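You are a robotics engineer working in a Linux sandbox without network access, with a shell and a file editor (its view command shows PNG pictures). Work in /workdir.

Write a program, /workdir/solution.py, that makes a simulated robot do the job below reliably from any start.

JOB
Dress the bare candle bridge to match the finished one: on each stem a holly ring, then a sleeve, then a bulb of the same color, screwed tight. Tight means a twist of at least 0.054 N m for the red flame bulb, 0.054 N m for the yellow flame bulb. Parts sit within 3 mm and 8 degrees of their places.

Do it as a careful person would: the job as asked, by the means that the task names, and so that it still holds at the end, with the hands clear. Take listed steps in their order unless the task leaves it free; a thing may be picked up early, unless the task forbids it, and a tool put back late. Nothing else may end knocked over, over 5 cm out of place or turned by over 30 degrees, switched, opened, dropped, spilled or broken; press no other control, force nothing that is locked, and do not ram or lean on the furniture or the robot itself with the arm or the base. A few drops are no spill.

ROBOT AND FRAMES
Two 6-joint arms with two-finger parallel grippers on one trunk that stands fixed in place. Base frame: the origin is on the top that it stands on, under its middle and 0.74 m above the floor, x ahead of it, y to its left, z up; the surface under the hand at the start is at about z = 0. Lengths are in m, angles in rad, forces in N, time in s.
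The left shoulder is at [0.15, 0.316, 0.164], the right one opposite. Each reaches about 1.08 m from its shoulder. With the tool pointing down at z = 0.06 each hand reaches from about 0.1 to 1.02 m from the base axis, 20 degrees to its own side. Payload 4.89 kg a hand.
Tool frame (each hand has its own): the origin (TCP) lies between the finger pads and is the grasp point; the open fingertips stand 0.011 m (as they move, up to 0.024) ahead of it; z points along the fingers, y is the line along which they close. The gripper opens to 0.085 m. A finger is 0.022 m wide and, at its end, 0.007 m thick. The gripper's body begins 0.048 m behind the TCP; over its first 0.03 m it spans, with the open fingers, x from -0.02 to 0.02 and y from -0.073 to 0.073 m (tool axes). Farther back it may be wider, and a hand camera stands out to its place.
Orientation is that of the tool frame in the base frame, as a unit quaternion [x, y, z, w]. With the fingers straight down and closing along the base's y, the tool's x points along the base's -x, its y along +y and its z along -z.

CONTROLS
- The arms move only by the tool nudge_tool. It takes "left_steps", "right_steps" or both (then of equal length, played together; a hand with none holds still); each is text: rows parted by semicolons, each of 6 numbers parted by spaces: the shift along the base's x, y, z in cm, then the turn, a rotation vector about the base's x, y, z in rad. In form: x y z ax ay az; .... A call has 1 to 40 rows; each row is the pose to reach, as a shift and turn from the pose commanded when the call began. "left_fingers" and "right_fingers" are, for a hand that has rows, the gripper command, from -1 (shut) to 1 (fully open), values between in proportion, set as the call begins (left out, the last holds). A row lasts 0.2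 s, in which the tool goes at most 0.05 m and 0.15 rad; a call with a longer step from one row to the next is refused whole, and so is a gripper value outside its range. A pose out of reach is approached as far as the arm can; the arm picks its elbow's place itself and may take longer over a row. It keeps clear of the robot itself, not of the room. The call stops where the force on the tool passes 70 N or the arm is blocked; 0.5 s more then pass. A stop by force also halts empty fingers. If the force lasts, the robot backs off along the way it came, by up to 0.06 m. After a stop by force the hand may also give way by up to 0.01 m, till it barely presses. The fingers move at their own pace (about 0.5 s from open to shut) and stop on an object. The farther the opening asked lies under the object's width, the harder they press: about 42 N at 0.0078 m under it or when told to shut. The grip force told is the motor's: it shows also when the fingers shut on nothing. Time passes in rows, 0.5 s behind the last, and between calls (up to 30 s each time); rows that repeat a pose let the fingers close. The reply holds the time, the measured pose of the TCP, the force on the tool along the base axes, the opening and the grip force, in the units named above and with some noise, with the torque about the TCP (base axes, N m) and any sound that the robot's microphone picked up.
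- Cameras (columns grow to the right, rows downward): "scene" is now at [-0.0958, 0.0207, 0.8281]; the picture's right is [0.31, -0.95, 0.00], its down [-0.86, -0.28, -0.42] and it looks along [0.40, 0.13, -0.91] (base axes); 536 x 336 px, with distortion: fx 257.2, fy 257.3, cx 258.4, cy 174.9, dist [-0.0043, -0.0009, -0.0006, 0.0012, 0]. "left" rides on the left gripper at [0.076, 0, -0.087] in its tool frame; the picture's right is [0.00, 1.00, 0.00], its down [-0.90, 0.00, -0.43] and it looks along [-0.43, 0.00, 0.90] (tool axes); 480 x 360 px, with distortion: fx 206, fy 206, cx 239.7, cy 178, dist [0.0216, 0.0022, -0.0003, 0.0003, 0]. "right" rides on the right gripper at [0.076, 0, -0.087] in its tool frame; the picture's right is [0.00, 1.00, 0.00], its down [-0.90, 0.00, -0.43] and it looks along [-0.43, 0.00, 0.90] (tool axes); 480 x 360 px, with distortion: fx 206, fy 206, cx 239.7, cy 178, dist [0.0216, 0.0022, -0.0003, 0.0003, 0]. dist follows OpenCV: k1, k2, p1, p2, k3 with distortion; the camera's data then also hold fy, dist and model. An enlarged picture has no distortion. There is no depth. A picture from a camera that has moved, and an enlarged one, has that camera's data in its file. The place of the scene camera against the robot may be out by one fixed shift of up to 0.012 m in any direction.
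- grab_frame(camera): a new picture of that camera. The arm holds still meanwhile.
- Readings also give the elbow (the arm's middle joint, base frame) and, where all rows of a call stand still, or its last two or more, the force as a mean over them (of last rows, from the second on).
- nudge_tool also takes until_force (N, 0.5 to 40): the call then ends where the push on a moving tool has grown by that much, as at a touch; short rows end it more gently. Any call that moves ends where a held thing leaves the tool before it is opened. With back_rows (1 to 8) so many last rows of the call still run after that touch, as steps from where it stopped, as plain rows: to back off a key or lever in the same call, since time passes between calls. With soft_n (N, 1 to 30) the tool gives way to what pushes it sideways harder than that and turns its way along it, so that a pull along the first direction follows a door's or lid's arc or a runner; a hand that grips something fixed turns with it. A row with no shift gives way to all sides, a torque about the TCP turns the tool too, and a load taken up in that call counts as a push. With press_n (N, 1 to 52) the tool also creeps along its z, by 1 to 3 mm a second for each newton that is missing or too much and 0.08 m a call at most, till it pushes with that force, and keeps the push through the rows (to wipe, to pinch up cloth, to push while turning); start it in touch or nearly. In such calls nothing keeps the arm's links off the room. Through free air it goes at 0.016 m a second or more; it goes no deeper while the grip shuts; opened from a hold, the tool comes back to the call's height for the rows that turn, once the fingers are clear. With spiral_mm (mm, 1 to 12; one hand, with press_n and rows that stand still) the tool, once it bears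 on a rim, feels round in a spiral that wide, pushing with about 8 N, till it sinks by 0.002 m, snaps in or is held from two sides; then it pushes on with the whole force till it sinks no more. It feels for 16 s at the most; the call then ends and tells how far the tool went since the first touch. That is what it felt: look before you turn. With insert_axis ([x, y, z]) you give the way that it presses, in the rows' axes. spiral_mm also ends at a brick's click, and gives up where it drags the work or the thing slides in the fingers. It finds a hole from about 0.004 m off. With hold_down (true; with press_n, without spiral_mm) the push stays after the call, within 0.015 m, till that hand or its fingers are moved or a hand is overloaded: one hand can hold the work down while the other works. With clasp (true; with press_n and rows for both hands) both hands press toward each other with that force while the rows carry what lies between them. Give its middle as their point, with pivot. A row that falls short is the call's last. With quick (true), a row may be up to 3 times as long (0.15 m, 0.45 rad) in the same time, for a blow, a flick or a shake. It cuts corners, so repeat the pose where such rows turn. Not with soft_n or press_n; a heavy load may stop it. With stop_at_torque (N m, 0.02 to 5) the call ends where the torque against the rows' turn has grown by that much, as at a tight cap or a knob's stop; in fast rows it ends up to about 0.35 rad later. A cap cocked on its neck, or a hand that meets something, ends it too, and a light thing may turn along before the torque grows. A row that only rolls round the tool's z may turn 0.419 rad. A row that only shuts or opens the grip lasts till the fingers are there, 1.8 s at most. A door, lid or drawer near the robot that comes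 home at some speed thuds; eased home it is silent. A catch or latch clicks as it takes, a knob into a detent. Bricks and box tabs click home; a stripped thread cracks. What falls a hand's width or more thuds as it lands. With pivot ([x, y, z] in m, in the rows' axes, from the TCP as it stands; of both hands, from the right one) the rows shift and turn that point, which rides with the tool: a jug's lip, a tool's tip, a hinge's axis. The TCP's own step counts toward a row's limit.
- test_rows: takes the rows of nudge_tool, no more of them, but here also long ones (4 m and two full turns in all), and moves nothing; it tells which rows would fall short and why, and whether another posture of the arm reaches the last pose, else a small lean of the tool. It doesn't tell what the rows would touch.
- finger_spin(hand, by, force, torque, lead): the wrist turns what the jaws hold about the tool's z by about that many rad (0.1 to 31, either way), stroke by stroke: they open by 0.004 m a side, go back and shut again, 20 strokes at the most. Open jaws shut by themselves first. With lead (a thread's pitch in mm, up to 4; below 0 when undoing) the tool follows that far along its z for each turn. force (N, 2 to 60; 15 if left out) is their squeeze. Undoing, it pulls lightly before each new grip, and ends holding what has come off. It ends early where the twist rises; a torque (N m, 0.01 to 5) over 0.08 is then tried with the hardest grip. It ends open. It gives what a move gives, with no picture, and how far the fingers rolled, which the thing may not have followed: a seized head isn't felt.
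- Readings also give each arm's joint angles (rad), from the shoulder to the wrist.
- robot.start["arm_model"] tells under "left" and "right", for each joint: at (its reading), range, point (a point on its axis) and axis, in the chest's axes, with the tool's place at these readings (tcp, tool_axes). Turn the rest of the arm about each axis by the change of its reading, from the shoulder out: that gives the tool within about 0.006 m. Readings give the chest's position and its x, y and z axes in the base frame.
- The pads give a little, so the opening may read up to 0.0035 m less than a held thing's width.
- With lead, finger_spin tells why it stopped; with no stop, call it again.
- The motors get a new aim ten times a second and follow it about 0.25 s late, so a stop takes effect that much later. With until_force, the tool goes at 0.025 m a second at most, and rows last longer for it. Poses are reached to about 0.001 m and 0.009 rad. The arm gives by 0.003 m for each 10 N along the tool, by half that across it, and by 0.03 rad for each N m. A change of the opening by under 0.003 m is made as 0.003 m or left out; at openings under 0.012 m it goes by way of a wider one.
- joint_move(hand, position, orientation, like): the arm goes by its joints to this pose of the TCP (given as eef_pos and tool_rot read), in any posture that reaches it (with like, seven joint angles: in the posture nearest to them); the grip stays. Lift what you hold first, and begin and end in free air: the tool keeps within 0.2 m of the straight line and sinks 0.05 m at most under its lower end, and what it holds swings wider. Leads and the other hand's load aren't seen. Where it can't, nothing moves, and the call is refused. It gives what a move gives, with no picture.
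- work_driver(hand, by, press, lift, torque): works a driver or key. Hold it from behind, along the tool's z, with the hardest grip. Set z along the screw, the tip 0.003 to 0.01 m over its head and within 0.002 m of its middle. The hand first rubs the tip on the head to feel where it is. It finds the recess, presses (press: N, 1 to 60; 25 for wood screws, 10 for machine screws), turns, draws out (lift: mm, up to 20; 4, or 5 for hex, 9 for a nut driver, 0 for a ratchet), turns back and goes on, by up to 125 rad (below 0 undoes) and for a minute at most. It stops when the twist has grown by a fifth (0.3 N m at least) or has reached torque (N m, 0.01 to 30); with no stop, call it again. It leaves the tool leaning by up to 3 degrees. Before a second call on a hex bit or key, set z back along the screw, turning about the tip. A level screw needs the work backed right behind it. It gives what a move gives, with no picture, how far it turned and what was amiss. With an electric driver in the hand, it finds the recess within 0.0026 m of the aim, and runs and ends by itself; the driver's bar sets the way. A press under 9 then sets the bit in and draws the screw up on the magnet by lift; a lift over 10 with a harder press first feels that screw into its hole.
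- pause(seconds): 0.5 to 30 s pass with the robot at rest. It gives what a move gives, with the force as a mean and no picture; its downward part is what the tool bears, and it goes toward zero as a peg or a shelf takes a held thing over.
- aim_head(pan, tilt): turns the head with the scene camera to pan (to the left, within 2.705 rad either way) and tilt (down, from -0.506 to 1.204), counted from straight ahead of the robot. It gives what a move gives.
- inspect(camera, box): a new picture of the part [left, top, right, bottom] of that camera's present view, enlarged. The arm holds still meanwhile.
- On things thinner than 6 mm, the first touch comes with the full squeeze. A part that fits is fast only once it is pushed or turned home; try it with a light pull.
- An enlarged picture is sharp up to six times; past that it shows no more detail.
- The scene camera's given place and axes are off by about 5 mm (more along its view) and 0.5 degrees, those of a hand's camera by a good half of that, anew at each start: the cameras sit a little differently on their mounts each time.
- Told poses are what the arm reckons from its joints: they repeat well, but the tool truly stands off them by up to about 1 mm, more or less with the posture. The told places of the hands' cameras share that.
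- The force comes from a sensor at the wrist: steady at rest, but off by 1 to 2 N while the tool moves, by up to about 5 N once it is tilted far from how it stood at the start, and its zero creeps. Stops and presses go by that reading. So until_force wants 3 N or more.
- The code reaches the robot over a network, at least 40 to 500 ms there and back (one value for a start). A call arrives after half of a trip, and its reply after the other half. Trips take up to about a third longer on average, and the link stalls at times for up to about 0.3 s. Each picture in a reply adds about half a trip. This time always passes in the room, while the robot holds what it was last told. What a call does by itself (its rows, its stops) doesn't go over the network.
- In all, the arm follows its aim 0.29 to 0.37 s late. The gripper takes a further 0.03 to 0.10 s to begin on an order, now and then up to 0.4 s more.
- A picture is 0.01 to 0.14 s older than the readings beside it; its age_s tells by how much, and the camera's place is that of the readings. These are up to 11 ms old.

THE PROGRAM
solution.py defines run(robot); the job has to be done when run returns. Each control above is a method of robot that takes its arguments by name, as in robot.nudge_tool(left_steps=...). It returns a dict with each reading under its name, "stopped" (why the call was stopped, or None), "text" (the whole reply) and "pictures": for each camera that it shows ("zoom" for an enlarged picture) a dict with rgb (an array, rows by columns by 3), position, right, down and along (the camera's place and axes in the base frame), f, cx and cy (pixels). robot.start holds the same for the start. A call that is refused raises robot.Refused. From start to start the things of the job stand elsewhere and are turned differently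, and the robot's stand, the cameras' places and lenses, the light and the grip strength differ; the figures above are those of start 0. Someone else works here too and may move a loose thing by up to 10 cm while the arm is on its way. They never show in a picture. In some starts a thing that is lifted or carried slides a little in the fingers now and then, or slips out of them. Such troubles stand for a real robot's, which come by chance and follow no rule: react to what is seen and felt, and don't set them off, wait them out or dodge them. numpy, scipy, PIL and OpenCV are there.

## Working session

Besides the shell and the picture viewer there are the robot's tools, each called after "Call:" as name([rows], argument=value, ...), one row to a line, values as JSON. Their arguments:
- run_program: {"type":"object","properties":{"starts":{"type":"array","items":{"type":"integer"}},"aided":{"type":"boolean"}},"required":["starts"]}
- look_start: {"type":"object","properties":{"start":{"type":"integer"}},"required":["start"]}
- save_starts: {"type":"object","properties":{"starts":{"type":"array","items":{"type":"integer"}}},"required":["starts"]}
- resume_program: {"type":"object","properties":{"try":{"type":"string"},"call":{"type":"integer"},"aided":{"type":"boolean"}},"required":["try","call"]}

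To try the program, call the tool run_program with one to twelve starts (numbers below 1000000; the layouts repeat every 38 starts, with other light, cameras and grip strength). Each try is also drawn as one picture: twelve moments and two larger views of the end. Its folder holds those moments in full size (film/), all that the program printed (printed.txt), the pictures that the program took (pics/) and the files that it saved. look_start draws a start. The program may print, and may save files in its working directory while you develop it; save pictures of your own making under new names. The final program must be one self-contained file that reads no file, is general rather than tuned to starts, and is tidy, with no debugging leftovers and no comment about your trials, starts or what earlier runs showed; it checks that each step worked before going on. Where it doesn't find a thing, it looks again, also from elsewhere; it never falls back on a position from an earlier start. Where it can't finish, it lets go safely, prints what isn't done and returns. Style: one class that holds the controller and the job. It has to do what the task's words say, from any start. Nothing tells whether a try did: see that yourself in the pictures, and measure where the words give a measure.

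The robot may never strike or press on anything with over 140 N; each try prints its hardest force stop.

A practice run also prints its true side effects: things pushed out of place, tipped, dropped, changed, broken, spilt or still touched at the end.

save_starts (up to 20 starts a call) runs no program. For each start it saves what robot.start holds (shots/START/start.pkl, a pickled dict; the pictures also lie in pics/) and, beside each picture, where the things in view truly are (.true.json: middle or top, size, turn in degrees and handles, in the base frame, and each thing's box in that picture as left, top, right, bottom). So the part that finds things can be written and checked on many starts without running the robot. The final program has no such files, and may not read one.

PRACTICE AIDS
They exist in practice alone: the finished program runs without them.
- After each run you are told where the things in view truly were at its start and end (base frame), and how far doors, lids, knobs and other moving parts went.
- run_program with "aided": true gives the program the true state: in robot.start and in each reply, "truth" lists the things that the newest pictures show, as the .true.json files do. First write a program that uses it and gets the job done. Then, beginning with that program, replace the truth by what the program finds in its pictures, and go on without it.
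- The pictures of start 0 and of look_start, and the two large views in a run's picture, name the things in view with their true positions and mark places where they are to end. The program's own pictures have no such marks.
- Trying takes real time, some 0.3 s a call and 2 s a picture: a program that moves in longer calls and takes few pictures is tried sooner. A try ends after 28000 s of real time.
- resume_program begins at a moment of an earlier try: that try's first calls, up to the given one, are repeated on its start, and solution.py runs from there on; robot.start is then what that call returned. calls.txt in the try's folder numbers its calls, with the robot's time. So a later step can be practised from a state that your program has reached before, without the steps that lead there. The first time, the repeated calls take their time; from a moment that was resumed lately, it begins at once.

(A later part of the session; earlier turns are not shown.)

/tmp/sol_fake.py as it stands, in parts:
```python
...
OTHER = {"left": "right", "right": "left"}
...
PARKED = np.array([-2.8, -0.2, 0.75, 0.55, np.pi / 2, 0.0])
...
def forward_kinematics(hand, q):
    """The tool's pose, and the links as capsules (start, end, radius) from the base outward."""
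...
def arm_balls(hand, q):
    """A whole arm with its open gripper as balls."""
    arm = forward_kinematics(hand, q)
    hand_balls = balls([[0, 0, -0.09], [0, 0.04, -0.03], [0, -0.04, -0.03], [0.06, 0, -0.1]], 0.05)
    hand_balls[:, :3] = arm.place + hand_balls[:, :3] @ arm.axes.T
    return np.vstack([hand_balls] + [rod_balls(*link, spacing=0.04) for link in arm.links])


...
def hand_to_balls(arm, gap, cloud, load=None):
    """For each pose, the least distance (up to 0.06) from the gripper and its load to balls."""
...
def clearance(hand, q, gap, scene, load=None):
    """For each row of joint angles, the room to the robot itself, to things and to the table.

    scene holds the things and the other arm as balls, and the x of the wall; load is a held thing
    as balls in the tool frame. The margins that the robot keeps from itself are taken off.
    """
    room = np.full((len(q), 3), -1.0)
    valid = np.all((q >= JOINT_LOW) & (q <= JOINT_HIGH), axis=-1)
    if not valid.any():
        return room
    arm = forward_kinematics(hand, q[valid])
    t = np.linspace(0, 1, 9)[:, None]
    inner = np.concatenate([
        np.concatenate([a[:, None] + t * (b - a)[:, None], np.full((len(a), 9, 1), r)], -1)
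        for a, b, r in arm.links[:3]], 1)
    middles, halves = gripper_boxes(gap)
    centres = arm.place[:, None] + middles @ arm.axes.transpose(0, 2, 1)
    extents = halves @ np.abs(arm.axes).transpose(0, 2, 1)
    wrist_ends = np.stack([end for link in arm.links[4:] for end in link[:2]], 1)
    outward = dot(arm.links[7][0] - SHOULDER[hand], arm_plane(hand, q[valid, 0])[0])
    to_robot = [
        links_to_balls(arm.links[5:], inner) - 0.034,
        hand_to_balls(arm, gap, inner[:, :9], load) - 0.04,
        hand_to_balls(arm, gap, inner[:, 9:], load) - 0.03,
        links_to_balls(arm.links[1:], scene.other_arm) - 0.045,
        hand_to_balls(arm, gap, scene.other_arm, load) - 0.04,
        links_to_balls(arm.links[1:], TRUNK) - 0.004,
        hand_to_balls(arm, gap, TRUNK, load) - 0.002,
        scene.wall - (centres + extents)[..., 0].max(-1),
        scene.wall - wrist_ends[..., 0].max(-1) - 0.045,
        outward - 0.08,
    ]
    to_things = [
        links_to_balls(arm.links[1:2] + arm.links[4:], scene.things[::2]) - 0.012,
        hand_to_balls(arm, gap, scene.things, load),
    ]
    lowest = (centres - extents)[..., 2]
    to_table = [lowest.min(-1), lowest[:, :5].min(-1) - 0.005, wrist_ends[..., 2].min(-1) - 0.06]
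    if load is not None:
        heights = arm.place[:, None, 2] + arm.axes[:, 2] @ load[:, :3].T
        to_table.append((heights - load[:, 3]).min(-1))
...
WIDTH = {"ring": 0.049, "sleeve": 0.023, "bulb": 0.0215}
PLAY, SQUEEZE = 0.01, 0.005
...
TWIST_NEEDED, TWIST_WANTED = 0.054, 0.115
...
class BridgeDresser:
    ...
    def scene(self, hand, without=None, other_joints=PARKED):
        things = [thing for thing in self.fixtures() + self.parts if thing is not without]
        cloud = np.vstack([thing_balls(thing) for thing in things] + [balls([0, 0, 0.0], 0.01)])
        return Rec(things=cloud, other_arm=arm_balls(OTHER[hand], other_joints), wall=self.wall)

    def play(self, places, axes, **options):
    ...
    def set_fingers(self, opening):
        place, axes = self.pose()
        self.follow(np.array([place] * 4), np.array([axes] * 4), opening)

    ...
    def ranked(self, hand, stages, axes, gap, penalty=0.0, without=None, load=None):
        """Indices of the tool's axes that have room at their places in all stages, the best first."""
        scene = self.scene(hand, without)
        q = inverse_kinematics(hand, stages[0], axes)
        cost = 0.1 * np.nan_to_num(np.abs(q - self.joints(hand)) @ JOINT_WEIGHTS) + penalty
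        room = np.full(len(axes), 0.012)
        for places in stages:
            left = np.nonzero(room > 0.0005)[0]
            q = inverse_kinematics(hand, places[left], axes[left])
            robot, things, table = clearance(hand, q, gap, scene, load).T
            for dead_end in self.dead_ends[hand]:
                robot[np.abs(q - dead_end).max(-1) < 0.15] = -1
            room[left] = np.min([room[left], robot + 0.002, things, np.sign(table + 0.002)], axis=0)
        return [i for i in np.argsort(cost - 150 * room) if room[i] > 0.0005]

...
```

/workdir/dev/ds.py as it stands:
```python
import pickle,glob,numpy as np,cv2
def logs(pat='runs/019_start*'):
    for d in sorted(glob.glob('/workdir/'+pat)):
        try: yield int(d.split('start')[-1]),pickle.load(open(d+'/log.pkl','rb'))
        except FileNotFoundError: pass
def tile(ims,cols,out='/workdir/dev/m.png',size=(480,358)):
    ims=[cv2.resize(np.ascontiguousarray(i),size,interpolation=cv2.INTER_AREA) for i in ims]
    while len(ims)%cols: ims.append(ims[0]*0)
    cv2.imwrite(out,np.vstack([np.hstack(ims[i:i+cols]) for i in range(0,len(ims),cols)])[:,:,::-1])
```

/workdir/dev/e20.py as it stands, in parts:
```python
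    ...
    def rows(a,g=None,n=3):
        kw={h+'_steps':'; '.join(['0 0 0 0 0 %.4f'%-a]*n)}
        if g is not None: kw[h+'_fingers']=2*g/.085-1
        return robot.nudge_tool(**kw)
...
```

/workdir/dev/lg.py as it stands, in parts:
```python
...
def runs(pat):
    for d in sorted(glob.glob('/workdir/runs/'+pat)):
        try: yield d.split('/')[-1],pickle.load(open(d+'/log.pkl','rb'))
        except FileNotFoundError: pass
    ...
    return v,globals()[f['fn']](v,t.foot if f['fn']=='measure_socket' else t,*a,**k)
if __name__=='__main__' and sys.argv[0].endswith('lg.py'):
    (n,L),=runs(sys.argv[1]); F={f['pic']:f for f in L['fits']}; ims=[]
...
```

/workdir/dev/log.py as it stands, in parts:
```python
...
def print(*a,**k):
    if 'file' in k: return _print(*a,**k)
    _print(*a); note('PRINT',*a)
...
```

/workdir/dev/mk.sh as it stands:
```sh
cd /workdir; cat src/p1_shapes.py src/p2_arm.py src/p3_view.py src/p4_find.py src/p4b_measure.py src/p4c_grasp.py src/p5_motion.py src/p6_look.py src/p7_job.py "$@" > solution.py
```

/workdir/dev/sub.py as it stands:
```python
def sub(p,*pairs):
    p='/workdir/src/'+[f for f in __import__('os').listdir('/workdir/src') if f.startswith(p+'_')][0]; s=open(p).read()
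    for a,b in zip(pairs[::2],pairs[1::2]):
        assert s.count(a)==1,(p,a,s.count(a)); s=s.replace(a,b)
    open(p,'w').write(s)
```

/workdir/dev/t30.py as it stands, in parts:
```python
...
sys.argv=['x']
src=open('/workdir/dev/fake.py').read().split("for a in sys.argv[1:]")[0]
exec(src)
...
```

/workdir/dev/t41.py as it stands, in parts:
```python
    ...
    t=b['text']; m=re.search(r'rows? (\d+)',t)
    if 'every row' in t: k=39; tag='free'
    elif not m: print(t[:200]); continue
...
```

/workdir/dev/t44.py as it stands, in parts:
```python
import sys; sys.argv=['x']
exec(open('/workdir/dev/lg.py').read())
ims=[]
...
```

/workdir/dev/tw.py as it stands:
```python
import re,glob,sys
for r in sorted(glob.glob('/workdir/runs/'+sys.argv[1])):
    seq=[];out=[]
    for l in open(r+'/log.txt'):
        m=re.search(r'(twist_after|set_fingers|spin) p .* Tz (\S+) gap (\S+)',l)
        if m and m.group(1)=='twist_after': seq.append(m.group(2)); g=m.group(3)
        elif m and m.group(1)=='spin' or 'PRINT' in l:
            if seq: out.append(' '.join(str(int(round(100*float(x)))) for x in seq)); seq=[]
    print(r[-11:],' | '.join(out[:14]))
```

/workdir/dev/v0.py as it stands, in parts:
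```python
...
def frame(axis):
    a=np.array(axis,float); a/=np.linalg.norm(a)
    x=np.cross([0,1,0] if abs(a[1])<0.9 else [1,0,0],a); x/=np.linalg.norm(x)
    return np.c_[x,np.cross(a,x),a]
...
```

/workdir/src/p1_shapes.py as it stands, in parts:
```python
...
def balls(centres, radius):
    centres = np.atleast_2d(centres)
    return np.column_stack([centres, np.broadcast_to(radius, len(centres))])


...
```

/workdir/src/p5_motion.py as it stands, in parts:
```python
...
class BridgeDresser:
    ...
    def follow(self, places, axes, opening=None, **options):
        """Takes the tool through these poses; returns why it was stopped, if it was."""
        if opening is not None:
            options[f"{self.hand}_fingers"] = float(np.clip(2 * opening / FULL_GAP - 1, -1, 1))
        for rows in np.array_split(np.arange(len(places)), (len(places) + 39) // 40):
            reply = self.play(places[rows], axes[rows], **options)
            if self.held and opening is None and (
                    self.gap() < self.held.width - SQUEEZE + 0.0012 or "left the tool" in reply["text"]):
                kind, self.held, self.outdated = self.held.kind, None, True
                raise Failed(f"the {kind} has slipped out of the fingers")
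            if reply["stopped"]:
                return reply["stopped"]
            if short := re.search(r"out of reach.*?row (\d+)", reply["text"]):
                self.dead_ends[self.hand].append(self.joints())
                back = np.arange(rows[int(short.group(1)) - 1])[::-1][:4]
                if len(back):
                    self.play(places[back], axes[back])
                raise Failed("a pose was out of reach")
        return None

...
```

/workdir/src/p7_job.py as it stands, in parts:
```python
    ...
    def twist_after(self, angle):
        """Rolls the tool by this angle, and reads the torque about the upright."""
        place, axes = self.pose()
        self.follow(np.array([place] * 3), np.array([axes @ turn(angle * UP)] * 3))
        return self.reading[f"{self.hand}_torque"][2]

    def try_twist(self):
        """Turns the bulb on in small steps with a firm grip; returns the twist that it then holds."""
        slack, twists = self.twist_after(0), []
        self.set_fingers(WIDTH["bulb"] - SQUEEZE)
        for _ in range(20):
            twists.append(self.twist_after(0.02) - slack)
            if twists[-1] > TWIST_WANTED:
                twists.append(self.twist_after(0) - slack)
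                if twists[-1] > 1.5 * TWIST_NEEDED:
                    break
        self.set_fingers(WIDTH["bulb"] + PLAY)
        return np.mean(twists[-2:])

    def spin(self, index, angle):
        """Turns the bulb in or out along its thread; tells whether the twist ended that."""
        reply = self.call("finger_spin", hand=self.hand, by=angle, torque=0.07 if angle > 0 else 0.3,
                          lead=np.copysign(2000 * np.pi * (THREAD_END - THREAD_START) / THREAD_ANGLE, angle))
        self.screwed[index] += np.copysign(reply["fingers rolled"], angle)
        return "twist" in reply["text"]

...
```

```bash
cd /workdir && cat > /tmp/a.py <<'E'
exec(open('/workdir/dev/lg.py').read().replace("__name__=='__main__'","False"))
O=pickle.load(open('runs/035_start0/rows.pkl','rb'))
import collections
print(collections.Counter(re.sub(r'[\d.]+','N',r)[:150] for p,r in O).most_common(6))
def h4(q,gap,hand='left'):
    arm=forward_kinematics(hand,q[None]); t=np.linspace(0,1,25)[:,None]
    return [round(float(hand_to_balls(arm,gap,balls(arm.links[i][0][0]+t*(arm.links[i][1][0]-arm.links[i][0][0]),arm.links[i][2])[None])[0]),3) for i in (4,5)]
for p,r in O:
    m=re.search(r'row (\d+)',r)
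    if m and 'every row' not in r:
        k=int(m.group(1))-1
        if 0.4<p[k][4]<2.8: print(k,p[k][3:].round(2),h4(p[k-1],.085),h4(p[k],.085),re.search(r'row \d+: (.{0,30})',r).group(1))
ok=[min(h4(p[-1],.085)) for p,r in O if 'every row' in r]
print(sorted(ok)[:12])
E
python3 /tmp/a.py
```

```text
[('every row is in reach', 102), ('left hand would fall short: row N, N, N, N, N, N, N, N, N, N, N, N, N, N, N, N, N, N, N, N, N, N, N, N, N, N (row N: joint N at its end (N is at the s', 16), ("left hand would fall short: row N, N, N, N, N, N, N, N, N, N, N, N, N, N, N, N, N, N, N, N, N, N (row N: the arm would meet the robot's body; short by", 14), ('left hand would fall short: row N (row N: joint N at its end (N is at the shoulder); short by N m and N rad; another posture of the arm reaches the la', 13), ('left hand would fall short: row N, N, N, N, N, N, N, N, N, N, N, N, N, N, N, N, N, N, N, N, N, N, N, N (row N: joint N at its end (N is at the shoulde', 10), ('left hand would fall short: row N, N (row N: joint N at its end (N is at the shoulder); short by N m and N rad; another posture of the arm reaches the', 8)]
18 [-0.9   2.02 -2.8 ] [0.034, 0.06] [-0.024, 0.049] the arm would meet the robot's
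21 [-0.9   2.14 -2.2 ] [-0.04, 0.054] [-0.04, 0.052] the arm would meet the robot's
19 [-0.9   2.06 -1.57] [-0.04, 0.05] [-0.04, 0.047] the arm would meet the robot's
18 [-0.9   2.02 -1.  ] [0.029, 0.06] [-0.034, 0.042] the arm would meet the robot's
18 [-0.9   2.02  0.  ] [0.025, 0.06] [-0.035, 0.051] the arm would meet the robot's
33 [-0.9   0.54  0.  ] [0.06, 0.06] [0.06, 0.06] joint 3 at its end (1 is at th
21 [-0.9   2.14  1.  ] [-0.032, 0.055] [-0.037, 0.053] the arm would meet the robot's
18 [-0.9   1.13  1.  ] [0.033, 0.06] [0.06, 0.06] joint 3 at its end (1 is at th
19 [-0.9   2.06  1.57] [-0.021, 0.05] [-0.027, 0.047] the arm would meet the robot's
18 [-0.9   1.13  1.57] [0.033, 0.06] [0.06, 0.06] the arm would meet the robot's
16 [-0.77  1.57  2.04] [0.029, 0.06] [0.031, 0.06] the arm would meet the robot's
16 [-0.77  1.57  2.04] [0.029, 0.06] [0.031, 0.06] the arm would meet the robot's
14 [-0.5   1.57  2.21] [0.035, 0.06] [0.033, 0.06] the arm would meet the robot's
14 [-0.5   1.57  2.21] [0.035, 0.06] [0.033, 0.06] the arm would meet the robot's
18 [-0.46  2.02 -2.8 ] [0.011, 0.06] [-0.04, 0.049] the arm would meet the robot's
18 [-0.46  2.02 -2.2 ] [0.03, 0.06] [-0.035, 0.058] the arm would meet the robot's
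18 [-0.46  2.02 -1.57] [-0.012, 0.06] [-0.018, 0.05] the arm would meet the robot's
18 [-0.46  2.02 -1.  ] [-0.005, 0.06] [-0.04, 0.042] the arm would meet the robot's
18 [-0.46  2.02  0.  ] [0.013, 0.06] [-0.037, 0.051] the arm would meet the robot's
18 [-0.46  2.02  1.  ] [0.033, 0.06] [-0.032, 0.059] the arm would meet the robot's
24 [-0.46  0.89  1.  ] [0.06, 0.06] [0.06, 0.06] joint 3 at its end (1 is at th
18 [-0.46  2.02  1.57] [0.031, 0.06] [-0.018, 0.05] the arm would meet the robot's
18 [-0.46  1.13  1.57] [0.031, 0.06] [0.06, 0.06] the arm would meet the robot's
16 [-0.35  1.57  2.04] [0.044, 0.06] [0.036, 0.06] the arm would meet the robot's
16 [-0.35  1.57  2.04] [0.044, 0.06] [0.036, 0.06] the arm would meet the robot's
14 [-0.13  1.57  2.21] [0.06, 0.06] [0.053, 0.06] joint 6 at its end (1 is at th
14 [-0.13  1.57  2.21] [0.06, 0.06] [0.053, 0.06] joint 6 at its end (1 is at th
18 [-0.02  2.02 -2.2 ] [0.043, 0.06] [-0.013, 0.058] the arm would meet the robot's
18 [-0.02  2.02 -1.57] [0.047, 0.06] [-0.011, 0.05] the arm would meet the robot's
23 [-0.02  2.22 -1.  ] [-0.007, 0.024] [-0.009, 0.02] the arm would meet the robot's
18 [-0.02  2.02  1.  ] [0.044, 0.06] [-0.013, 0.059] the arm would meet the robot's
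32 [-0.02  0.58  1.  ] [0.06, 0.06] [0.06, 0.06] joint 6 at its end (1 is at th
18 [-0.02  2.02  1.57] [0.06, 0.06] [-0.011, 0.05] the arm would meet the robot's
18 [-0.02  1.13  1.57] [0.06, 0.06] [0.06, 0.06] joint 6 at its end (1 is at th
16 [0.07 1.57 2.04] [0.06, 0.06] [0.06, 0.06] joint 6 at its end (1 is at th
16 [0.07 1.57 2.04] [0.06, 0.06] [0.06, 0.06] joint 6 at its end (1 is at th
14 [0.24 1.57 2.21] [0.06, 0.06] [0.06, 0.06] joint 6 at its end (1 is at th
14 [0.24 1.57 2.21] [0.06, 0.06] [0.06, 0.06] joint 6 at its end (1 is at th
31 [ 0.43  2.53 -2.2 ] [0.013, 0.023] [0.012, 0.019] the arm would meet the robot's
31 [ 0.43  2.53 -1.57] [0.014, 0.022] [0.011, 0.021] the arm would meet the robot's
31 [0.43 2.53 1.  ] [0.013, 0.022] [0.011, 0.018] the arm would meet the robot's
31 [0.43 2.53 1.57] [0.013, 0.023] [0.011, 0.021] the arm would meet the robot's
23 [0.43 0.93 1.57] [0.06, 0.06] [0.06, 0.06] joint 6 at its end (1 is at th
16 [0.49 1.57 2.04] [0.06, 0.06] [0.06, 0.06] joint 6 at its end (1 is at th
16 [0.49 1.57 2.04] [0.06, 0.06] [0.06, 0.06] joint 6 at its end (1 is at th
14 [0.61 1.57 2.21] [0.06, 0.06] [0.06, 0.06] joint 6 at its end (1 is at th
14 [0.61 1.57 2.21] [0.06, 0.06] [0.06, 0.06] joint 6 at its end (1 is at th
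35 [ 0.87  2.69 -2.2 ] [0.012, 0.008] [0.009, 0.004] the arm would meet the robot's
36 [ 0.87  2.73 -1.57] [0.012, 0.009] [0.008, 0.005] the arm would meet the robot's
35 [0.87 2.69 1.  ] [0.013, 0.008] [0.009, 0.005] the arm would meet the robot's
36 [0.87 2.73 1.57] [0.012, 0.009] [0.008, 0.005] the arm would meet the robot's
34 [0.87 0.5  1.57] [0.06, 0.06] [0.06, 0.06] joint 3 at its end (1 is at th
16 [0.9  1.57 2.04] [0.06, 0.06] [0.06, 0.06] joint 6 at its end (1 is at th
16 [0.9  1.57 2.04] [0.06, 0.06] [0.06, 0.06] joint 6 at its end (1 is at th
14 [0.98 1.57 2.21] [0.06, 0.06] [0.06, 0.06] joint 6 at its end (1 is at th
14 [0.98 1.57 2.21] [0.06, 0.06] [0.06, 0.06] joint 6 at its end (1 is at th
34 [ 1.31  2.65 -2.2 ] [0.016, 0.012] [0.012, 0.008] the arm would meet the robot's
36 [ 1.31  2.73 -1.57] [0.012, 0.009] [0.008, 0.005] the arm would meet the robot's
34 [1.31 2.65 1.  ] [0.016, 0.011] [0.013, 0.008] the arm would meet the robot's
36 [1.31 2.73 1.57] [0.012, 0.009] [0.008, 0.005] the arm would meet the robot's
16 [1.32 1.57 2.04] [0.06, 0.06] [0.06, 0.06] joint 6 at its end (1 is at th
16 [1.32 1.57 2.04] [0.06, 0.06] [0.06, 0.06] joint 6 at its end (1 is at th
14 [1.35 1.57 2.21] [0.06, 0.06] [0.06, 0.06] joint 6 at its end (1 is at th
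14 [1.35 1.57 2.21] [0.06, 0.06] [0.06, 0.06] joint 6 at its end (1 is at th
33 [ 1.75  2.61 -2.2 ] [0.019, 0.015] [0.016, 0.012] the arm would meet the robot's
35 [ 1.75  2.69 -1.57] [0.017, 0.014] [0.012, 0.009] the arm would meet the robot's
33 [1.75 2.61 1.  ] [0.019, 0.015] [0.016, 0.011] the arm would meet the robot's
35 [1.75 2.69 1.57] [0.017, 0.014] [0.012, 0.009] the arm would meet the robot's
16 [1.74 1.57 2.04] [0.06, 0.06] [0.06, 0.06] joint 6 at its end (1 is at th
16 [1.74 1.57 2.04] [0.06, 0.06] [0.06, 0.06] joint 6 at its end (1 is at th
14 [1.71 1.57 2.21] [0.06, 0.06] [0.06, 0.06] joint 6 at its end (1 is at th
14 [1.71 1.57 2.21] [0.06, 0.06] [0.06, 0.06] joint 6 at its end (1 is at th
32 [ 2.19  2.57 -2.2 ] [0.023, 0.019] [0.019, 0.015] the arm would meet the robot's
34 [ 2.19  2.65 -1.57] [0.021, 0.018] [0.017, 0.014] the arm would meet the robot's
32 [2.19 2.57 1.  ] [0.023, 0.018] [0.019, 0.015] the arm would meet the robot's
31 [2.19 2.53 1.57] [0.03, 0.023] [0.028, 0.021] joint 3 at its end (1 is at th
16 [2.15 1.57 2.04] [0.06, 0.06] [0.06, 0.06] joint 6 at its end (1 is at th
16 [2.15 1.57 2.04] [0.06, 0.06] [0.06, 0.06] joint 6 at its end (1 is at th
14 [2.08 1.57 2.21] [0.06, 0.06] [0.06, 0.06] joint 6 at its end (1 is at th
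14 [2.08 1.57 2.21] [0.06, 0.06] [0.06, 0.06] joint 6 at its end (1 is at th
32 [ 2.63  2.57 -2.2 ] [0.023, 0.019] [0.019, 0.015] the arm would meet the robot's
34 [ 2.63  2.65 -1.57] [0.021, 0.018] [0.017, 0.014] the arm would meet the robot's
32 [2.63 2.57 1.  ] [0.023, 0.018] [0.019, 0.015] the arm would meet the robot's
22 [2.63 2.18 1.57] [0.055, 0.043] [0.052, 0.04] joint 3 at its end (1 is at th
16 [2.57 1.57 2.04] [0.06, 0.06] [0.06, 0.06] joint 3 at its end (1 is at th
16 [2.57 1.57 2.04] [0.06, 0.06] [0.06, 0.06] joint 3 at its end (1 is at th
14 [2.45 1.57 2.21] [0.06, 0.06] [0.06, 0.06] joint 3 at its end (1 is at th
14 [2.45 1.57 2.21] [0.06, 0.06] [0.06, 0.06] joint 3 at its end (1 is at th
33 [ 3.08  2.61 -2.2 ] [0.019, 0.015] [0.016, 0.012] the arm would meet the robot's
34 [ 3.08  2.65 -1.57] [0.021, 0.018] [0.017, 0.014] the arm would meet the robot's
31 [3.08 2.53 1.  ] [0.027, 0.022] [0.023, 0.018] joint 3 at its end (1 is at th
18 [3.08 2.02 1.57] [0.06, 0.06] [0.06, 0.05] joint 3 at its end (1 is at th
16 [2.99 1.57 2.04] [0.06, 0.06] [0.06, 0.06] joint 3 at its end (1 is at th
16 [2.99 1.57 2.04] [0.06, 0.06] [0.06, 0.06] joint 3 at its end (1 is at th
14 [2.82 1.57 2.21] [0.06, 0.06] [0.06, 0.06] joint 3 at its end (1 is at th
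14 [2.82 1.57 2.21] [0.06, 0.06] [0.06, 0.06] joint 3 at its end (1 is at th
35 [ 3.52  0.46 -2.8 ] [0.06, 0.06] [0.06, 0.06] joint 3 at its end (1 is at th
34 [ 3.52  2.65 -2.2 ] [0.016, 0.012] [0.012, 0.008] the arm would meet the robot's
35 [ 3.52  2.69 -1.57] [0.017, 0.014] [0.012, 0.009] the arm would meet the robot's
23 [3.52 2.22 1.  ] [0.058, 0.051] [0.054, 0.049] joint 3 at its end (1 is at th
18 [3.52 2.02 1.57] [0.06, 0.06] [0.06, 0.05] joint 3 at its end (1 is at th
16 [3.41 1.57 2.04] [0.06, 0.06] [0.06, 0.06] joint 3 at its end (1 is at th
16 [3.41 1.57 2.04] [0.06, 0.06] [0.06, 0.06] joint 3 at its end (1 is at th
14 [3.19 1.57 2.21] [0.06, 0.06] [0.06, 0.06] joint 3 at its end (1 is at th
14 [3.19 1.57 2.21] [0.06, 0.06] [0.06, 0.06] joint 3 at its end (1 is at th
35 [ 3.96  2.69 -2.8 ] [0.015, 0.013] [0.012, 0.011] the arm would meet the robot's
24 [ 3.96  0.89 -2.8 ] [0.06, 0.06] [0.06, 0.06] joint 3 at its end (1 is at th
35 [ 3.96  2.69 -2.2 ] [0.012, 0.008] [0.009, 0.004] the arm would meet the robot's
36 [ 3.96  2.73 -1.57] [0.001, 0.009] [-0.003, 0.005] the arm would meet the robot's
31 [3.96 2.53 0.  ] [0.025, 0.02] [0.02, 0.015] joint 3 at its end (1 is at th
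18 [3.96 2.02 1.  ] [0.06, 0.06] [0.06, 0.059] joint 3 at its end (1 is at th
18 [3.96 2.02 1.57] [0.06, 0.06] [0.06, 0.05] joint 3 at its end (1 is at th
16 [3.82 1.57 2.04] [0.06, 0.06] [0.06, 0.06] joint 3 at its end (1 is at th
16 [3.82 1.57 2.04] [0.06, 0.06] [0.06, 0.06] joint 3 at its end (1 is at th
14 [3.55 1.57 2.21] [0.06, 0.06] [0.06, 0.06] joint 3 at its end (1 is at th
14 [3.55 1.57 2.21] [0.06, 0.06] [0.06, 0.06] joint 3 at its end (1 is at th
31 [ 4.4   2.53 -2.8 ] [0.017, 0.02] [0.012, 0.018] the arm would meet the robot's
18 [ 4.4   1.13 -2.8 ] [0.06, 0.06] [0.06, 0.06] the arm would meet the robot's
32 [ 4.4   2.57 -2.2 ] [-0.0, 0.019] [-0.004, 0.015] the arm would meet the robot's
18 [ 4.4   1.13 -2.2 ] [0.06, 0.06] [0.06, 0.06] joint 3 at its end (1 is at th
36 [ 4.4   2.73 -1.57] [-0.02, 0.009] [-0.025, 0.005] the arm would meet the robot's
18 [4.4  2.02 0.  ] [0.06, 0.06] [0.057, 0.051] joint 3 at its end (1 is at th
18 [4.4  2.02 1.  ] [0.06, 0.06] [0.054, 0.059] joint 3 at its end (1 is at th
18 [4.4  2.02 1.57] [0.06, 0.06] [0.059, 0.05] joint 3 at its end (1 is at th
16 [4.24 1.57 2.04] [0.06, 0.06] [0.06, 0.06] joint 3 at its end (1 is at th
16 [4.24 1.57 2.04] [0.06, 0.06] [0.06, 0.06] joint 3 at its end (1 is at th
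14 [3.92 1.57 2.21] [0.06, 0.06] [0.06, 0.06] joint 3 at its end (1 is at th
14 [3.92 1.57 2.21] [0.06, 0.06] [0.06, 0.06] joint 3 at its end (1 is at th
[-0.04, -0.03, -0.03, -0.023, -0.021, -0.021, -0.021, -0.021, -0.021, -0.021, -0.019, -0.002]
```

```bash
cd /workdir && cat > /tmp/a.py <<'E'
exec(open('/workdir/dev/lg.py').read().replace("__name__=='__main__'","False"))
def h4(q,gap,hand='left'):
    arm=forward_kinematics(hand,q[None]); t=np.linspace(0,1,13)[:,None]
    return min(round(float(hand_to_balls(arm,gap,balls(arm.links[i][0][0]+t*(arm.links[i][1][0]-arm.links[i][0][0]),arm.links[i][2])[None])[0]),3) for i in (4,5))
R=[]
for n,L in list(runs('028_*'))+list(runs('030_*')):
    for e in L['pics']:
        q=e['q'][e['hand']]; R.append((h4(q,e['gap'],e['hand']),n,q[3:].round(2).tolist(),round(e['gap'],3)))
R.sort(); print(len(R),[sum(r[0]<m for r in R) for m in (0,.01,.02,.03,.04)])
for r in R[:30:2]: print(r)
print(h4(PARKED,.085))
E
python3 /tmp/a.py
```

```text
3175 [36, 40, 55, 75, 109]
(-0.025, '030_start26', [1.03, 2.67, -0.47], 0.022)
(-0.023, '028_start16', [1.12, 2.63, -0.74], 0.022)
(-0.023, '028_start8', [1.39, 2.63, -0.76], 0.022)
(-0.022, '028_start21', [0.77, 2.74, -0.17], 0.021)
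(-0.021, '028_start11', [1.36, 2.63, -0.82], 0.022)
(-0.021, '028_start20', [1.3, 2.64, -0.82], 0.022)
(-0.021, '030_start25', [1.29, 2.62, -0.82], 0.021)
(-0.019, '028_start12', [1.29, 2.59, -0.72], 0.022)
(-0.019, '030_start30', [1.35, 2.66, -0.86], 0.022)
(-0.017, '028_start12', [0.64, 2.68, -0.14], 0.022)
(-0.015, '030_start25', [1.19, 2.55, -0.6], 0.021)
(-0.013, '030_start29', [1.74, 2.53, -0.67], 0.024)
(-0.007, '030_start34', [1.03, 2.46, -0.52], 0.022)
(-0.005, '030_start19', [1.78, 2.72, -1.0], 0.022)
(-0.004, '028_start21', [1.53, 2.7, -1.03], 0.021)
0.06
```

```bash
cd /workdir && cat > /tmp/e.py <<'E'
exec(open('/workdir/dev/sub.py').read())
sub('p2','''    inner = np.concatenate([
        np.concatenate([a[:, None] + t * (b - a)[:, None], np.full((len(a), 9, 1), r)], -1)
        for a, b, r in arm.links[:3]], 1)
''','''    own = np.concatenate([
        np.concatenate([a[:, None] + t * (b - a)[:, None], np.full((len(a), 9, 1), r)], -1)
        for a, b, r in arm.links[:3] + [forearm_half(arm), arm.links[5]]], 1)
    column, inner, outer = own[:, :9], own[:, :27], own[:, 27:]
''','''        hand_to_balls(arm, gap, inner[:, :9], load) - 0.04,
        hand_to_balls(arm, gap, inner[:, 9:], load) - 0.03,
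''','''        hand_to_balls(arm, gap, column, load) - 0.04,
        hand_to_balls(arm, gap, inner, load) - 0.03,
        hand_to_balls(arm, gap, outer, load) - 0.018,
''','''        outward - 0.08,
    ]
''','''        outward - 0.08,
    ] + [0.1 * (np.abs(q[valid] - dead_end).max(-1) - 0.2) for dead_end in scene.dead_ends]
''','''    scene holds the things and the other arm as balls, and the x of the wall; load is a held thing
    as balls in the tool frame. The margins that the robot keeps from itself are taken off.
''','''    scene holds the things and the other arm as balls, the x of the wall, and joint angles at which
    the arm could not go on; load is a held thing as balls in the tool frame. The margins that the
    robot keeps from itself are taken off.
''','''[forearm_half(arm), arm.links[5]]''','''arm.links[4:6]''')
sub('p5','''        return Rec(things=cloud, other_arm=arm_balls(OTHER[hand], other_joints), wall=self.wall)
''','''        return Rec(things=cloud, other_arm=arm_balls(OTHER[hand], other_joints), wall=self.wall,
                   dead_ends=self.dead_ends[hand])
''','''            for dead_end in self.dead_ends[hand]:
                robot[np.abs(q - dead_end).max(-1) < 0.15] = -1
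''','')
E
python3 /tmp/e.py; cat dev/fake.py | head -70; sh dev/mk.sh; cp solution.py /tmp/sol_fake.py
```

```text
# kinematic stand-in with truth-based perception: catches typos and planning gaps
import numpy as np,pickle,sys,json,time,traceback
exec(open('/tmp/sol_fake.py').read().split('# DEV')[0])
def world(n,rng):
    T={}
    for c in('scene','left','right'):
        for t in json.load(open(f'/workdir/shots/{n}/pics/000_{c}.true.json'))['things']: T[t['name'],tuple(t['centre'])]=t
    F=[];P=[]
    for t in T.values():
        nm=t['name']; c=np.array(t['centre']); y=np.radians(t['yaw'])
        if 'bridge' in nm: F.append(fixture('bridge',[*c[:2],y],score=1,fin='fin' in nm))
        elif 'board' in nm or 'holder' in nm: F.append(fixture('board',[*c[:2],y],score=1))
    for t in sorted(T.values(),key=lambda t:t['tilt']):
        nm=t['name']; c=np.array(t['centre']); L=t['size'][2]
        if 'bridge' in nm or 'board' in nm or 'holder' in nm: continue
        kind='ring' if 'ring' in nm else 'sleeve' if 'sleeve' in nm else 'bulb'; cl=np.vstack([outline_balls(x) for x in F+P])
        opts=[part(kind,c-ax*L/2,ax,length=L,colour=nm.split()[0] if kind=='bulb' else None,score=1) for ax in([UP] if t['tilt']<45 else level(rng.uniform(0,7,30)))]
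        P.append(max(opts,key=lambda p:min(0,distance_between(thing_balls(p),cl))))
    want=[('ring',0.012,None)]*3+[('sleeve',SHORT,None)]*2+[('sleeve',TALL,None),('bulb',0.057,'yellow')]+[('bulb',0.057,'red')]*2
    for p in P: want.remove(next(w for w in want if w[0]==p.kind and abs(w[1]-p.length)<0.002 and w[2]==p.colour))
    for k,L,c in want:
        cl=np.vstack([outline_balls(x) for x in F+P]+[TRUNK]+[balls(SHOULDER[h]*[1,1,0],0.12) for h in HANDS])
        while True:
            p=part(k,[rng.uniform(0.1,0.45),rng.uniform(-0.4,0.4),0.011*(k=='bulb')],level(rng.uniform(0,7)) if k=='bulb' else UP,length=L,colour=c,score=1)
            if distance_between(thing_balls(p),cl)>0.01: P.append(p); break
    return F,P
wid=lambda t,R:t.length if abs(t.axis@R[:,1])>0.9 else WIDTH[t.kind]
class Fake:
    class Refused(Exception): pass
    def __init__(s,n,seed):
        s.start=pickle.load(open(f'/workdir/shots/{n}/start.pkl','rb')); s.r=dict(s.start); s.r['text']='twist'; s.r['stopped']=None
        s.F,s.P=world(n,np.random.default_rng(seed)); s.held=None; s.pics=0; s.picks=0
    def tool(s,h): return np.array(s.r[h+'_eef_pos']),Rotation.from_quat(s.r[h+'_tool_rot']).as_matrix()
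    def nudge_tool(s,**k):
        for h in HANDS:
            if h+'_steps' in k:
                rows=np.array([[float(x) for x in r.split()] for r in k[h+'_steps'].split(';')]); assert len(rows)<=40
                d=np.diff(np.vstack([np.zeros(6),rows]),axis=0); assert np.linalg.norm(d[:,:3],axis=1).max()<5.001
                Rs=Rotation.from_rotvec(np.vstack([np.zeros(3),rows[:,3:]])); assert (Rs[1:]*Rs[:-1].inv()).magnitude().max()<0.1501
                s.r['time_s']+=0.2*len(rows)+0.8; p0,R0=s.tool(h)
                if h+'_fingers' in k:
                    g=(k[h+'_fingers']+1)*0.0425
                    if s.held and g>s.w:
                        t=moved(s.held,p0,R0); s.held=None
                        if t.foot[2]<0.016: s.P.append(t)
                    near=[t for t in s.P if np.linalg.norm(middle(t)-p0)<0.05 and g<wid(t,R0) and abs((middle(t)-p0)@R0[:,1])<0.003]
                    if near: s.held=as_held(near[0],p0,R0); s.P=[t for t in s.P if t is not near[0]]; s.picks+=1; s.w=wid(near[0],R0)
                    s.r[h+'_finger_gap']=s.w if s.held else g
                p=p0+rows[-1,:3]/100; R=turn(rows[-1,3:])@R0
                s.r['stopped']=None
                if k.get('until_force')==3: p=p+0.004*UP; s.r['stopped']='t'
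                if k.get('until_force')==6 and s.held and s.held.kind=='bulb' and p[2]>0.09: p=p+0.005*UP; s.r['stopped']='t'
                if s.r[h+'_finger_gap']<0.001 and abs(p[2]-p0[2]+0.0007)<1e-4: s.P=[moved(t,(p-p0)*[.5,.5,0]) if np.linalg.norm(middle(t)-p0)<0.04 else t for t in s.P]
                q=inverse_kinematics(h,p,R)
                if not(np.all(q>JOINT_LOW-0.05) and np.all(q<JOINT_HIGH+0.05)): print('!! LIMIT',q,traceback.extract_stack()[-5].name)
                s.r[h+'_eef_pos']=p; s.r[h+'_tool_rot']=Rotation.from_matrix(R).as_quat(); s.r[h+'_joint angles']=np.insert(q,2,0)
                s.r[h+'_torque']=[0,0,0.12*(np.abs(rows[-1,3:]).max()>0.01)]
        return dict(s.r)
    def finger_spin(s,**k): return {**s.r,'fingers rolled':18.5}
    def inspect(s,camera,box):
        s.pics+=1; p,R=s.tool(camera); A=CAMERA_AXES@R.T; z=480/(box[2]-box[0])
        return {'pictures':{'zoom':dict(rgb=np.zeros((358,480,3),'u1'),position=p+R@CAMERA_PLACE,right=A[0],down=A[1],along=A[2],f=206*z,cx=(240-box[0])*z,cy=(178-box[1])*z)}}
ok=lambda t:changed(t,score=1)
measure_loose=measure_held=measure_fitted=lambda v,t,*a,**k:ok(t)
BridgeDresser.check_stems=lambda s:None
measure_socket=lambda v,top,*a:ok(part('socket',top+1e-6))
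find_fixtures=lambda v,kind:[changed(f) for f in W.F if f.kind==kind]
holly_on=lambda v,b:b.fin
bulb_colour=lambda v,p:'yellow' if p[0,2]>0.14 else 'red'
is_gone=lambda v,t:False
```

```bash
cd /workdir && (timeout 560 python3 dev/fake.py $(seq 0 2 37) > /tmp/f0.txt 2>&1 & timeout 560 python3 dev/fake.py $(seq 1 2 37) > /tmp/f1.txt 2>&1; wait); grep -v "is tight" /tmp/f0.txt /tmp/f1.txt -h | cut -c1-150 | head -70
```

```text
Trying again: the bulb did not get tight.
Trying again: the bulb did not get tight.
Trying again: the bulb did not get tight.
Trying again: the bulb did not get tight.
Trying again: the bulb did not get tight.
Trying again: the bulb did not get tight.
Trying again: the bulb did not get tight.
Trying again: the bulb did not get tight.
Trying again: the bulb did not get tight.
Trying again: the bulb did not get tight.
Trying again: the bulb did not get tight.
Trying again: the bulb did not get tight.
Trying again: the bulb did not get tight.
Trying again: the bulb did not get tight.
Trying again: the bulb did not get tight.
Trying again: the bulb did not get tight.
Trying again: the bulb did not get tight.
Trying again: the bulb did not get tight.
Trying again: the bulb did not get tight.
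Trying again: the bulb did not get tight.
Trying again: the bulb did not get tight.
Trying again: the bulb did not get tight.
Trying again: the bulb did not get tight.
Trying again: the bulb did not get tight.
Not done: the bulb on stem 2.
Not done: the bulb on stem 3.
Not done: screwing tight the bulb on stem 1.
Not done: screwing tight the bulb on stem 2.
Not done: screwing tight the bulb on stem 3.
== 0 cpu 9 robot 2021 pics 99 picks 7
Trying again: the bulb did not get tight.
Trying again: the bulb did not get tight.
Trying again: the bulb did not get tight.
Trying again: the bulb did not get tight.
Trying again: the bulb did not get tight.
Trying again: the bulb did not get tight.
Trying again: the bulb did not get tight.
Trying again: the bulb did not get tight.
Trying again: the bulb did not get tight.
Trying again: the bulb did not get tight.
Trying again: the bulb did not get tight.
Trying again: the bulb did not get tight.
Trying again: the bulb did not get tight.
Trying again: the bulb did not get tight.
Trying again: the bulb did not get tight.
Trying again: the bulb did not get tight.
Trying again: the bulb did not get tight.
Trying again: the bulb did not get tight.
Trying again: the bulb did not get tight.
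Trying again: the bulb did not get tight.
Trying again: the bulb did not get tight.
Trying again: the bulb did not get tight.
Trying again: the bulb did not get tight.
Trying again: the bulb did not get tight.
Not done: the bulb on stem 2.
Not done: the bulb on stem 3.
Not done: screwing tight the bulb on stem 1.
Not done: screwing tight the bulb on stem 2.
Not done: screwing tight the bulb on stem 3.
== 2 cpu 9 robot 2026 pics 99 picks 7
Trying again: the bulb did not get tight.
Trying again: the bulb did not get tight.
Trying again: the bulb did not get tight.
Trying again: the bulb did not get tight.
Trying again: the bulb did not get tight.
Trying again: the bulb did not get tight.
Trying again: the bulb did not get tight.
Trying again: the bulb did not get tight.
Trying again: the bulb did not get tight.
Trying again: the bulb did not get tight.
```

```bash
cd /workdir && cat > /tmp/e.py <<'E'
exec(open('/workdir/dev/sub.py').read())
s=open('/workdir/src/p7_job.py').read()
a=s.index('        slack, twists = self.twist_after(0), []'); b=s.index('    def spin(')
s=s[:a]+'''        slack, twists = np.median([self.twist_after(0) for _ in range(3)]), []
        self.set_fingers(WIDTH["bulb"] - SQUEEZE)
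        for _ in range(24):
            twists.append(self.twist_after(0.02) - slack)
            if twists[-1] > TWIST_WANTED:
                twists += [self.twist_after(0) - slack for _ in range(2)]
                if np.median(twists[-3:]) > TWIST_WANTED:
                    break
        self.set_fingers(WIDTH["bulb"] + PLAY)
        return np.median(twists[-3:])

'''+s[b:]
open('/workdir/src/p7_job.py','w').write(s)
s=open('/workdir/dev/fake.py').read()
s=s.replace("0.12*(np.abs(rows[-1,3:]).max()>0.01)","0.15*(s.r[h+'_finger_gap']<0.025)")
open('/workdir/dev/fake.py','w').write(s)
E
python3 /tmp/e.py; sh dev/mk.sh; cp solution.py /tmp/sol_fake.py; (timeout 560 python3 dev/fake.py $(seq 0 2 37) > /tmp/f0.txt 2>&1 & timeout 560 python3 dev/fake.py $(seq 1 2 37) > /tmp/f1.txt 2>&1; wait); grep -v "is tight" /tmp/f0.txt /tmp/f1.txt -h | uniq -c| awk '/==/{printf "%s:%s/%s ",$3,$7,$11; next}{print}' | cut -c1-300 | head -40
```

```text
0:528/10 2:539/10 4:535/10 6:525/10 8:497/9 10:500/9 12:506/10 14:504/9 16:543/10 18:511/10 20:509/9 22:506/9 24:506/9 26:500/9 28:485/9 30:500/9 32:532/10 34:511/9 36:508/9 1:498/9 3:508/9 5:547/10 7:532/10 9:548/11 11:500/9 13:515/9 15:552/10 17:511/9 19:500/9 21:552/10 23:553/10 25:507/9 27:506/9
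```

```bash
cd /workdir && grep == /tmp/f1.txt | awk '{printf "%s:%s ",$2,$4}'; echo; tail -3 /tmp/f1.txt; (timeout 560 python3 dev/fake.py 29 > /tmp/f0.txt 2>&1 & timeout 560 python3 dev/fake.py 31 33 35 37 > /tmp/f1.txt 2>&1; wait); grep -v "is tight" /tmp/f0.txt /tmp/f1.txt -h | uniq -c| cut -c1-200 | head -20
```

```text
1:12 3:11 5:15 7:12 9:15 11:11 13:10 15:14 17:11 19:10 21:15 23:12 25:9 27:10 29:10 31:10 33:19 35:16 37:13 
The bulb on stem 3 is tight at 0.15 N m.
The bulb on stem 2 is tight at 0.15 N m.
== 37 cpu 13 robot 535 pics 92 picks 10
      1 == 29 cpu 11 robot 539 pics 92 picks 10
      1 == 31 cpu 10 robot 504 pics 88 picks 9
      1 == 33 cpu 18 robot 558 pics 92 picks 10
      1 == 35 cpu 16 robot 573 pics 96 picks 11
      1 == 37 cpu 13 robot 535 pics 92 picks 10
```

```bash
cd /workdir
python3 dev/rs.py - 030_start24:213
```

```text
(no output)
```

Call:
resume_program(try="030_start24", call=213)

```text
start 24: the program ran to its end; ended at 1193 s after 224 calls; force stops 0; side effects: none; picture: runs/036_start24/film.png
truly, at the start (base frame, m): bare candle bridge middle [0.339, -0.152, 0.071], turned -88.0 degrees; short candle sleeve middle [0.023, 0.249, 0.03], turned -52.0 degrees; holly ring middle [0.107, 0.026, 0.006], turned 108.0 degrees; tall candle sleeve middle [0.36, 0.238, 0.043], turned 129.0 degrees; holly ring middle [0.157, -0.062, 0.006], turned 68.0 degrees; short candle sleeve middle [0.132, 0.204, 0.03], turned -111.0 degrees; red flame bulb middle [0.377, 0.051, 0.011], turned -99.0 degrees; yellow flame bulb middle [0.162, -0.145, 0.011], turned 163.0 degrees; red flame bulb middle [0.276, -0.327, 0.011], turned -36.0 degrees; finished candle bridge middle [0.51, -0.03, 0.093], turned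 -90.0 degrees
truly, at the end (base frame, m): bare candle bridge middle [0.339, -0.151, 0.071], turned -89.0 degrees; holly ring middle [0.341, -0.236, 0.03], turned -133.0 degrees; short candle sleeve middle [0.336, -0.066, 0.066], turned -6.0 degrees; holly ring middle [0.338, -0.15, 0.05], turned 103.0 degrees; tall candle sleeve middle [0.339, -0.151, 0.099], turned -111.0 degrees; holly ring middle [0.337, -0.066, 0.03], turned -128.0 degrees; short candle sleeve middle [0.341, -0.236, 0.066], turned 99.0 degrees; red flame bulb middle [0.341, -0.236, 0.113], turned 30.0 degrees; yellow flame bulb middle [0.339, -0.151, 0.158], turned 151.0 degrees; red flame bulb middle [0.337, -0.066, 0.113], turned 33.0 degrees
Trying again: what looked like a sleeve is none.
The bulb on stem 1 is tight at 0.17 N m.
The bulb on stem 3 is tight at 0.14 N m.
The bulb on stem 2 is tight at 0.24 N m.
```

```bash
cd /workdir && python3 dev/tw.py '036_*'; sh dev/mk.sh dev/log.py
```

```text
036_start24 -2 -2 -1 8 7 7 9 7 10 8 7 9 8 9 18 15 14 | -2 -1 -1 3 2 1 20 9 -2 22 9 3 18 6 3 17 2 0 19 13 2 | -2 -2 -2 7 27 22 21
```

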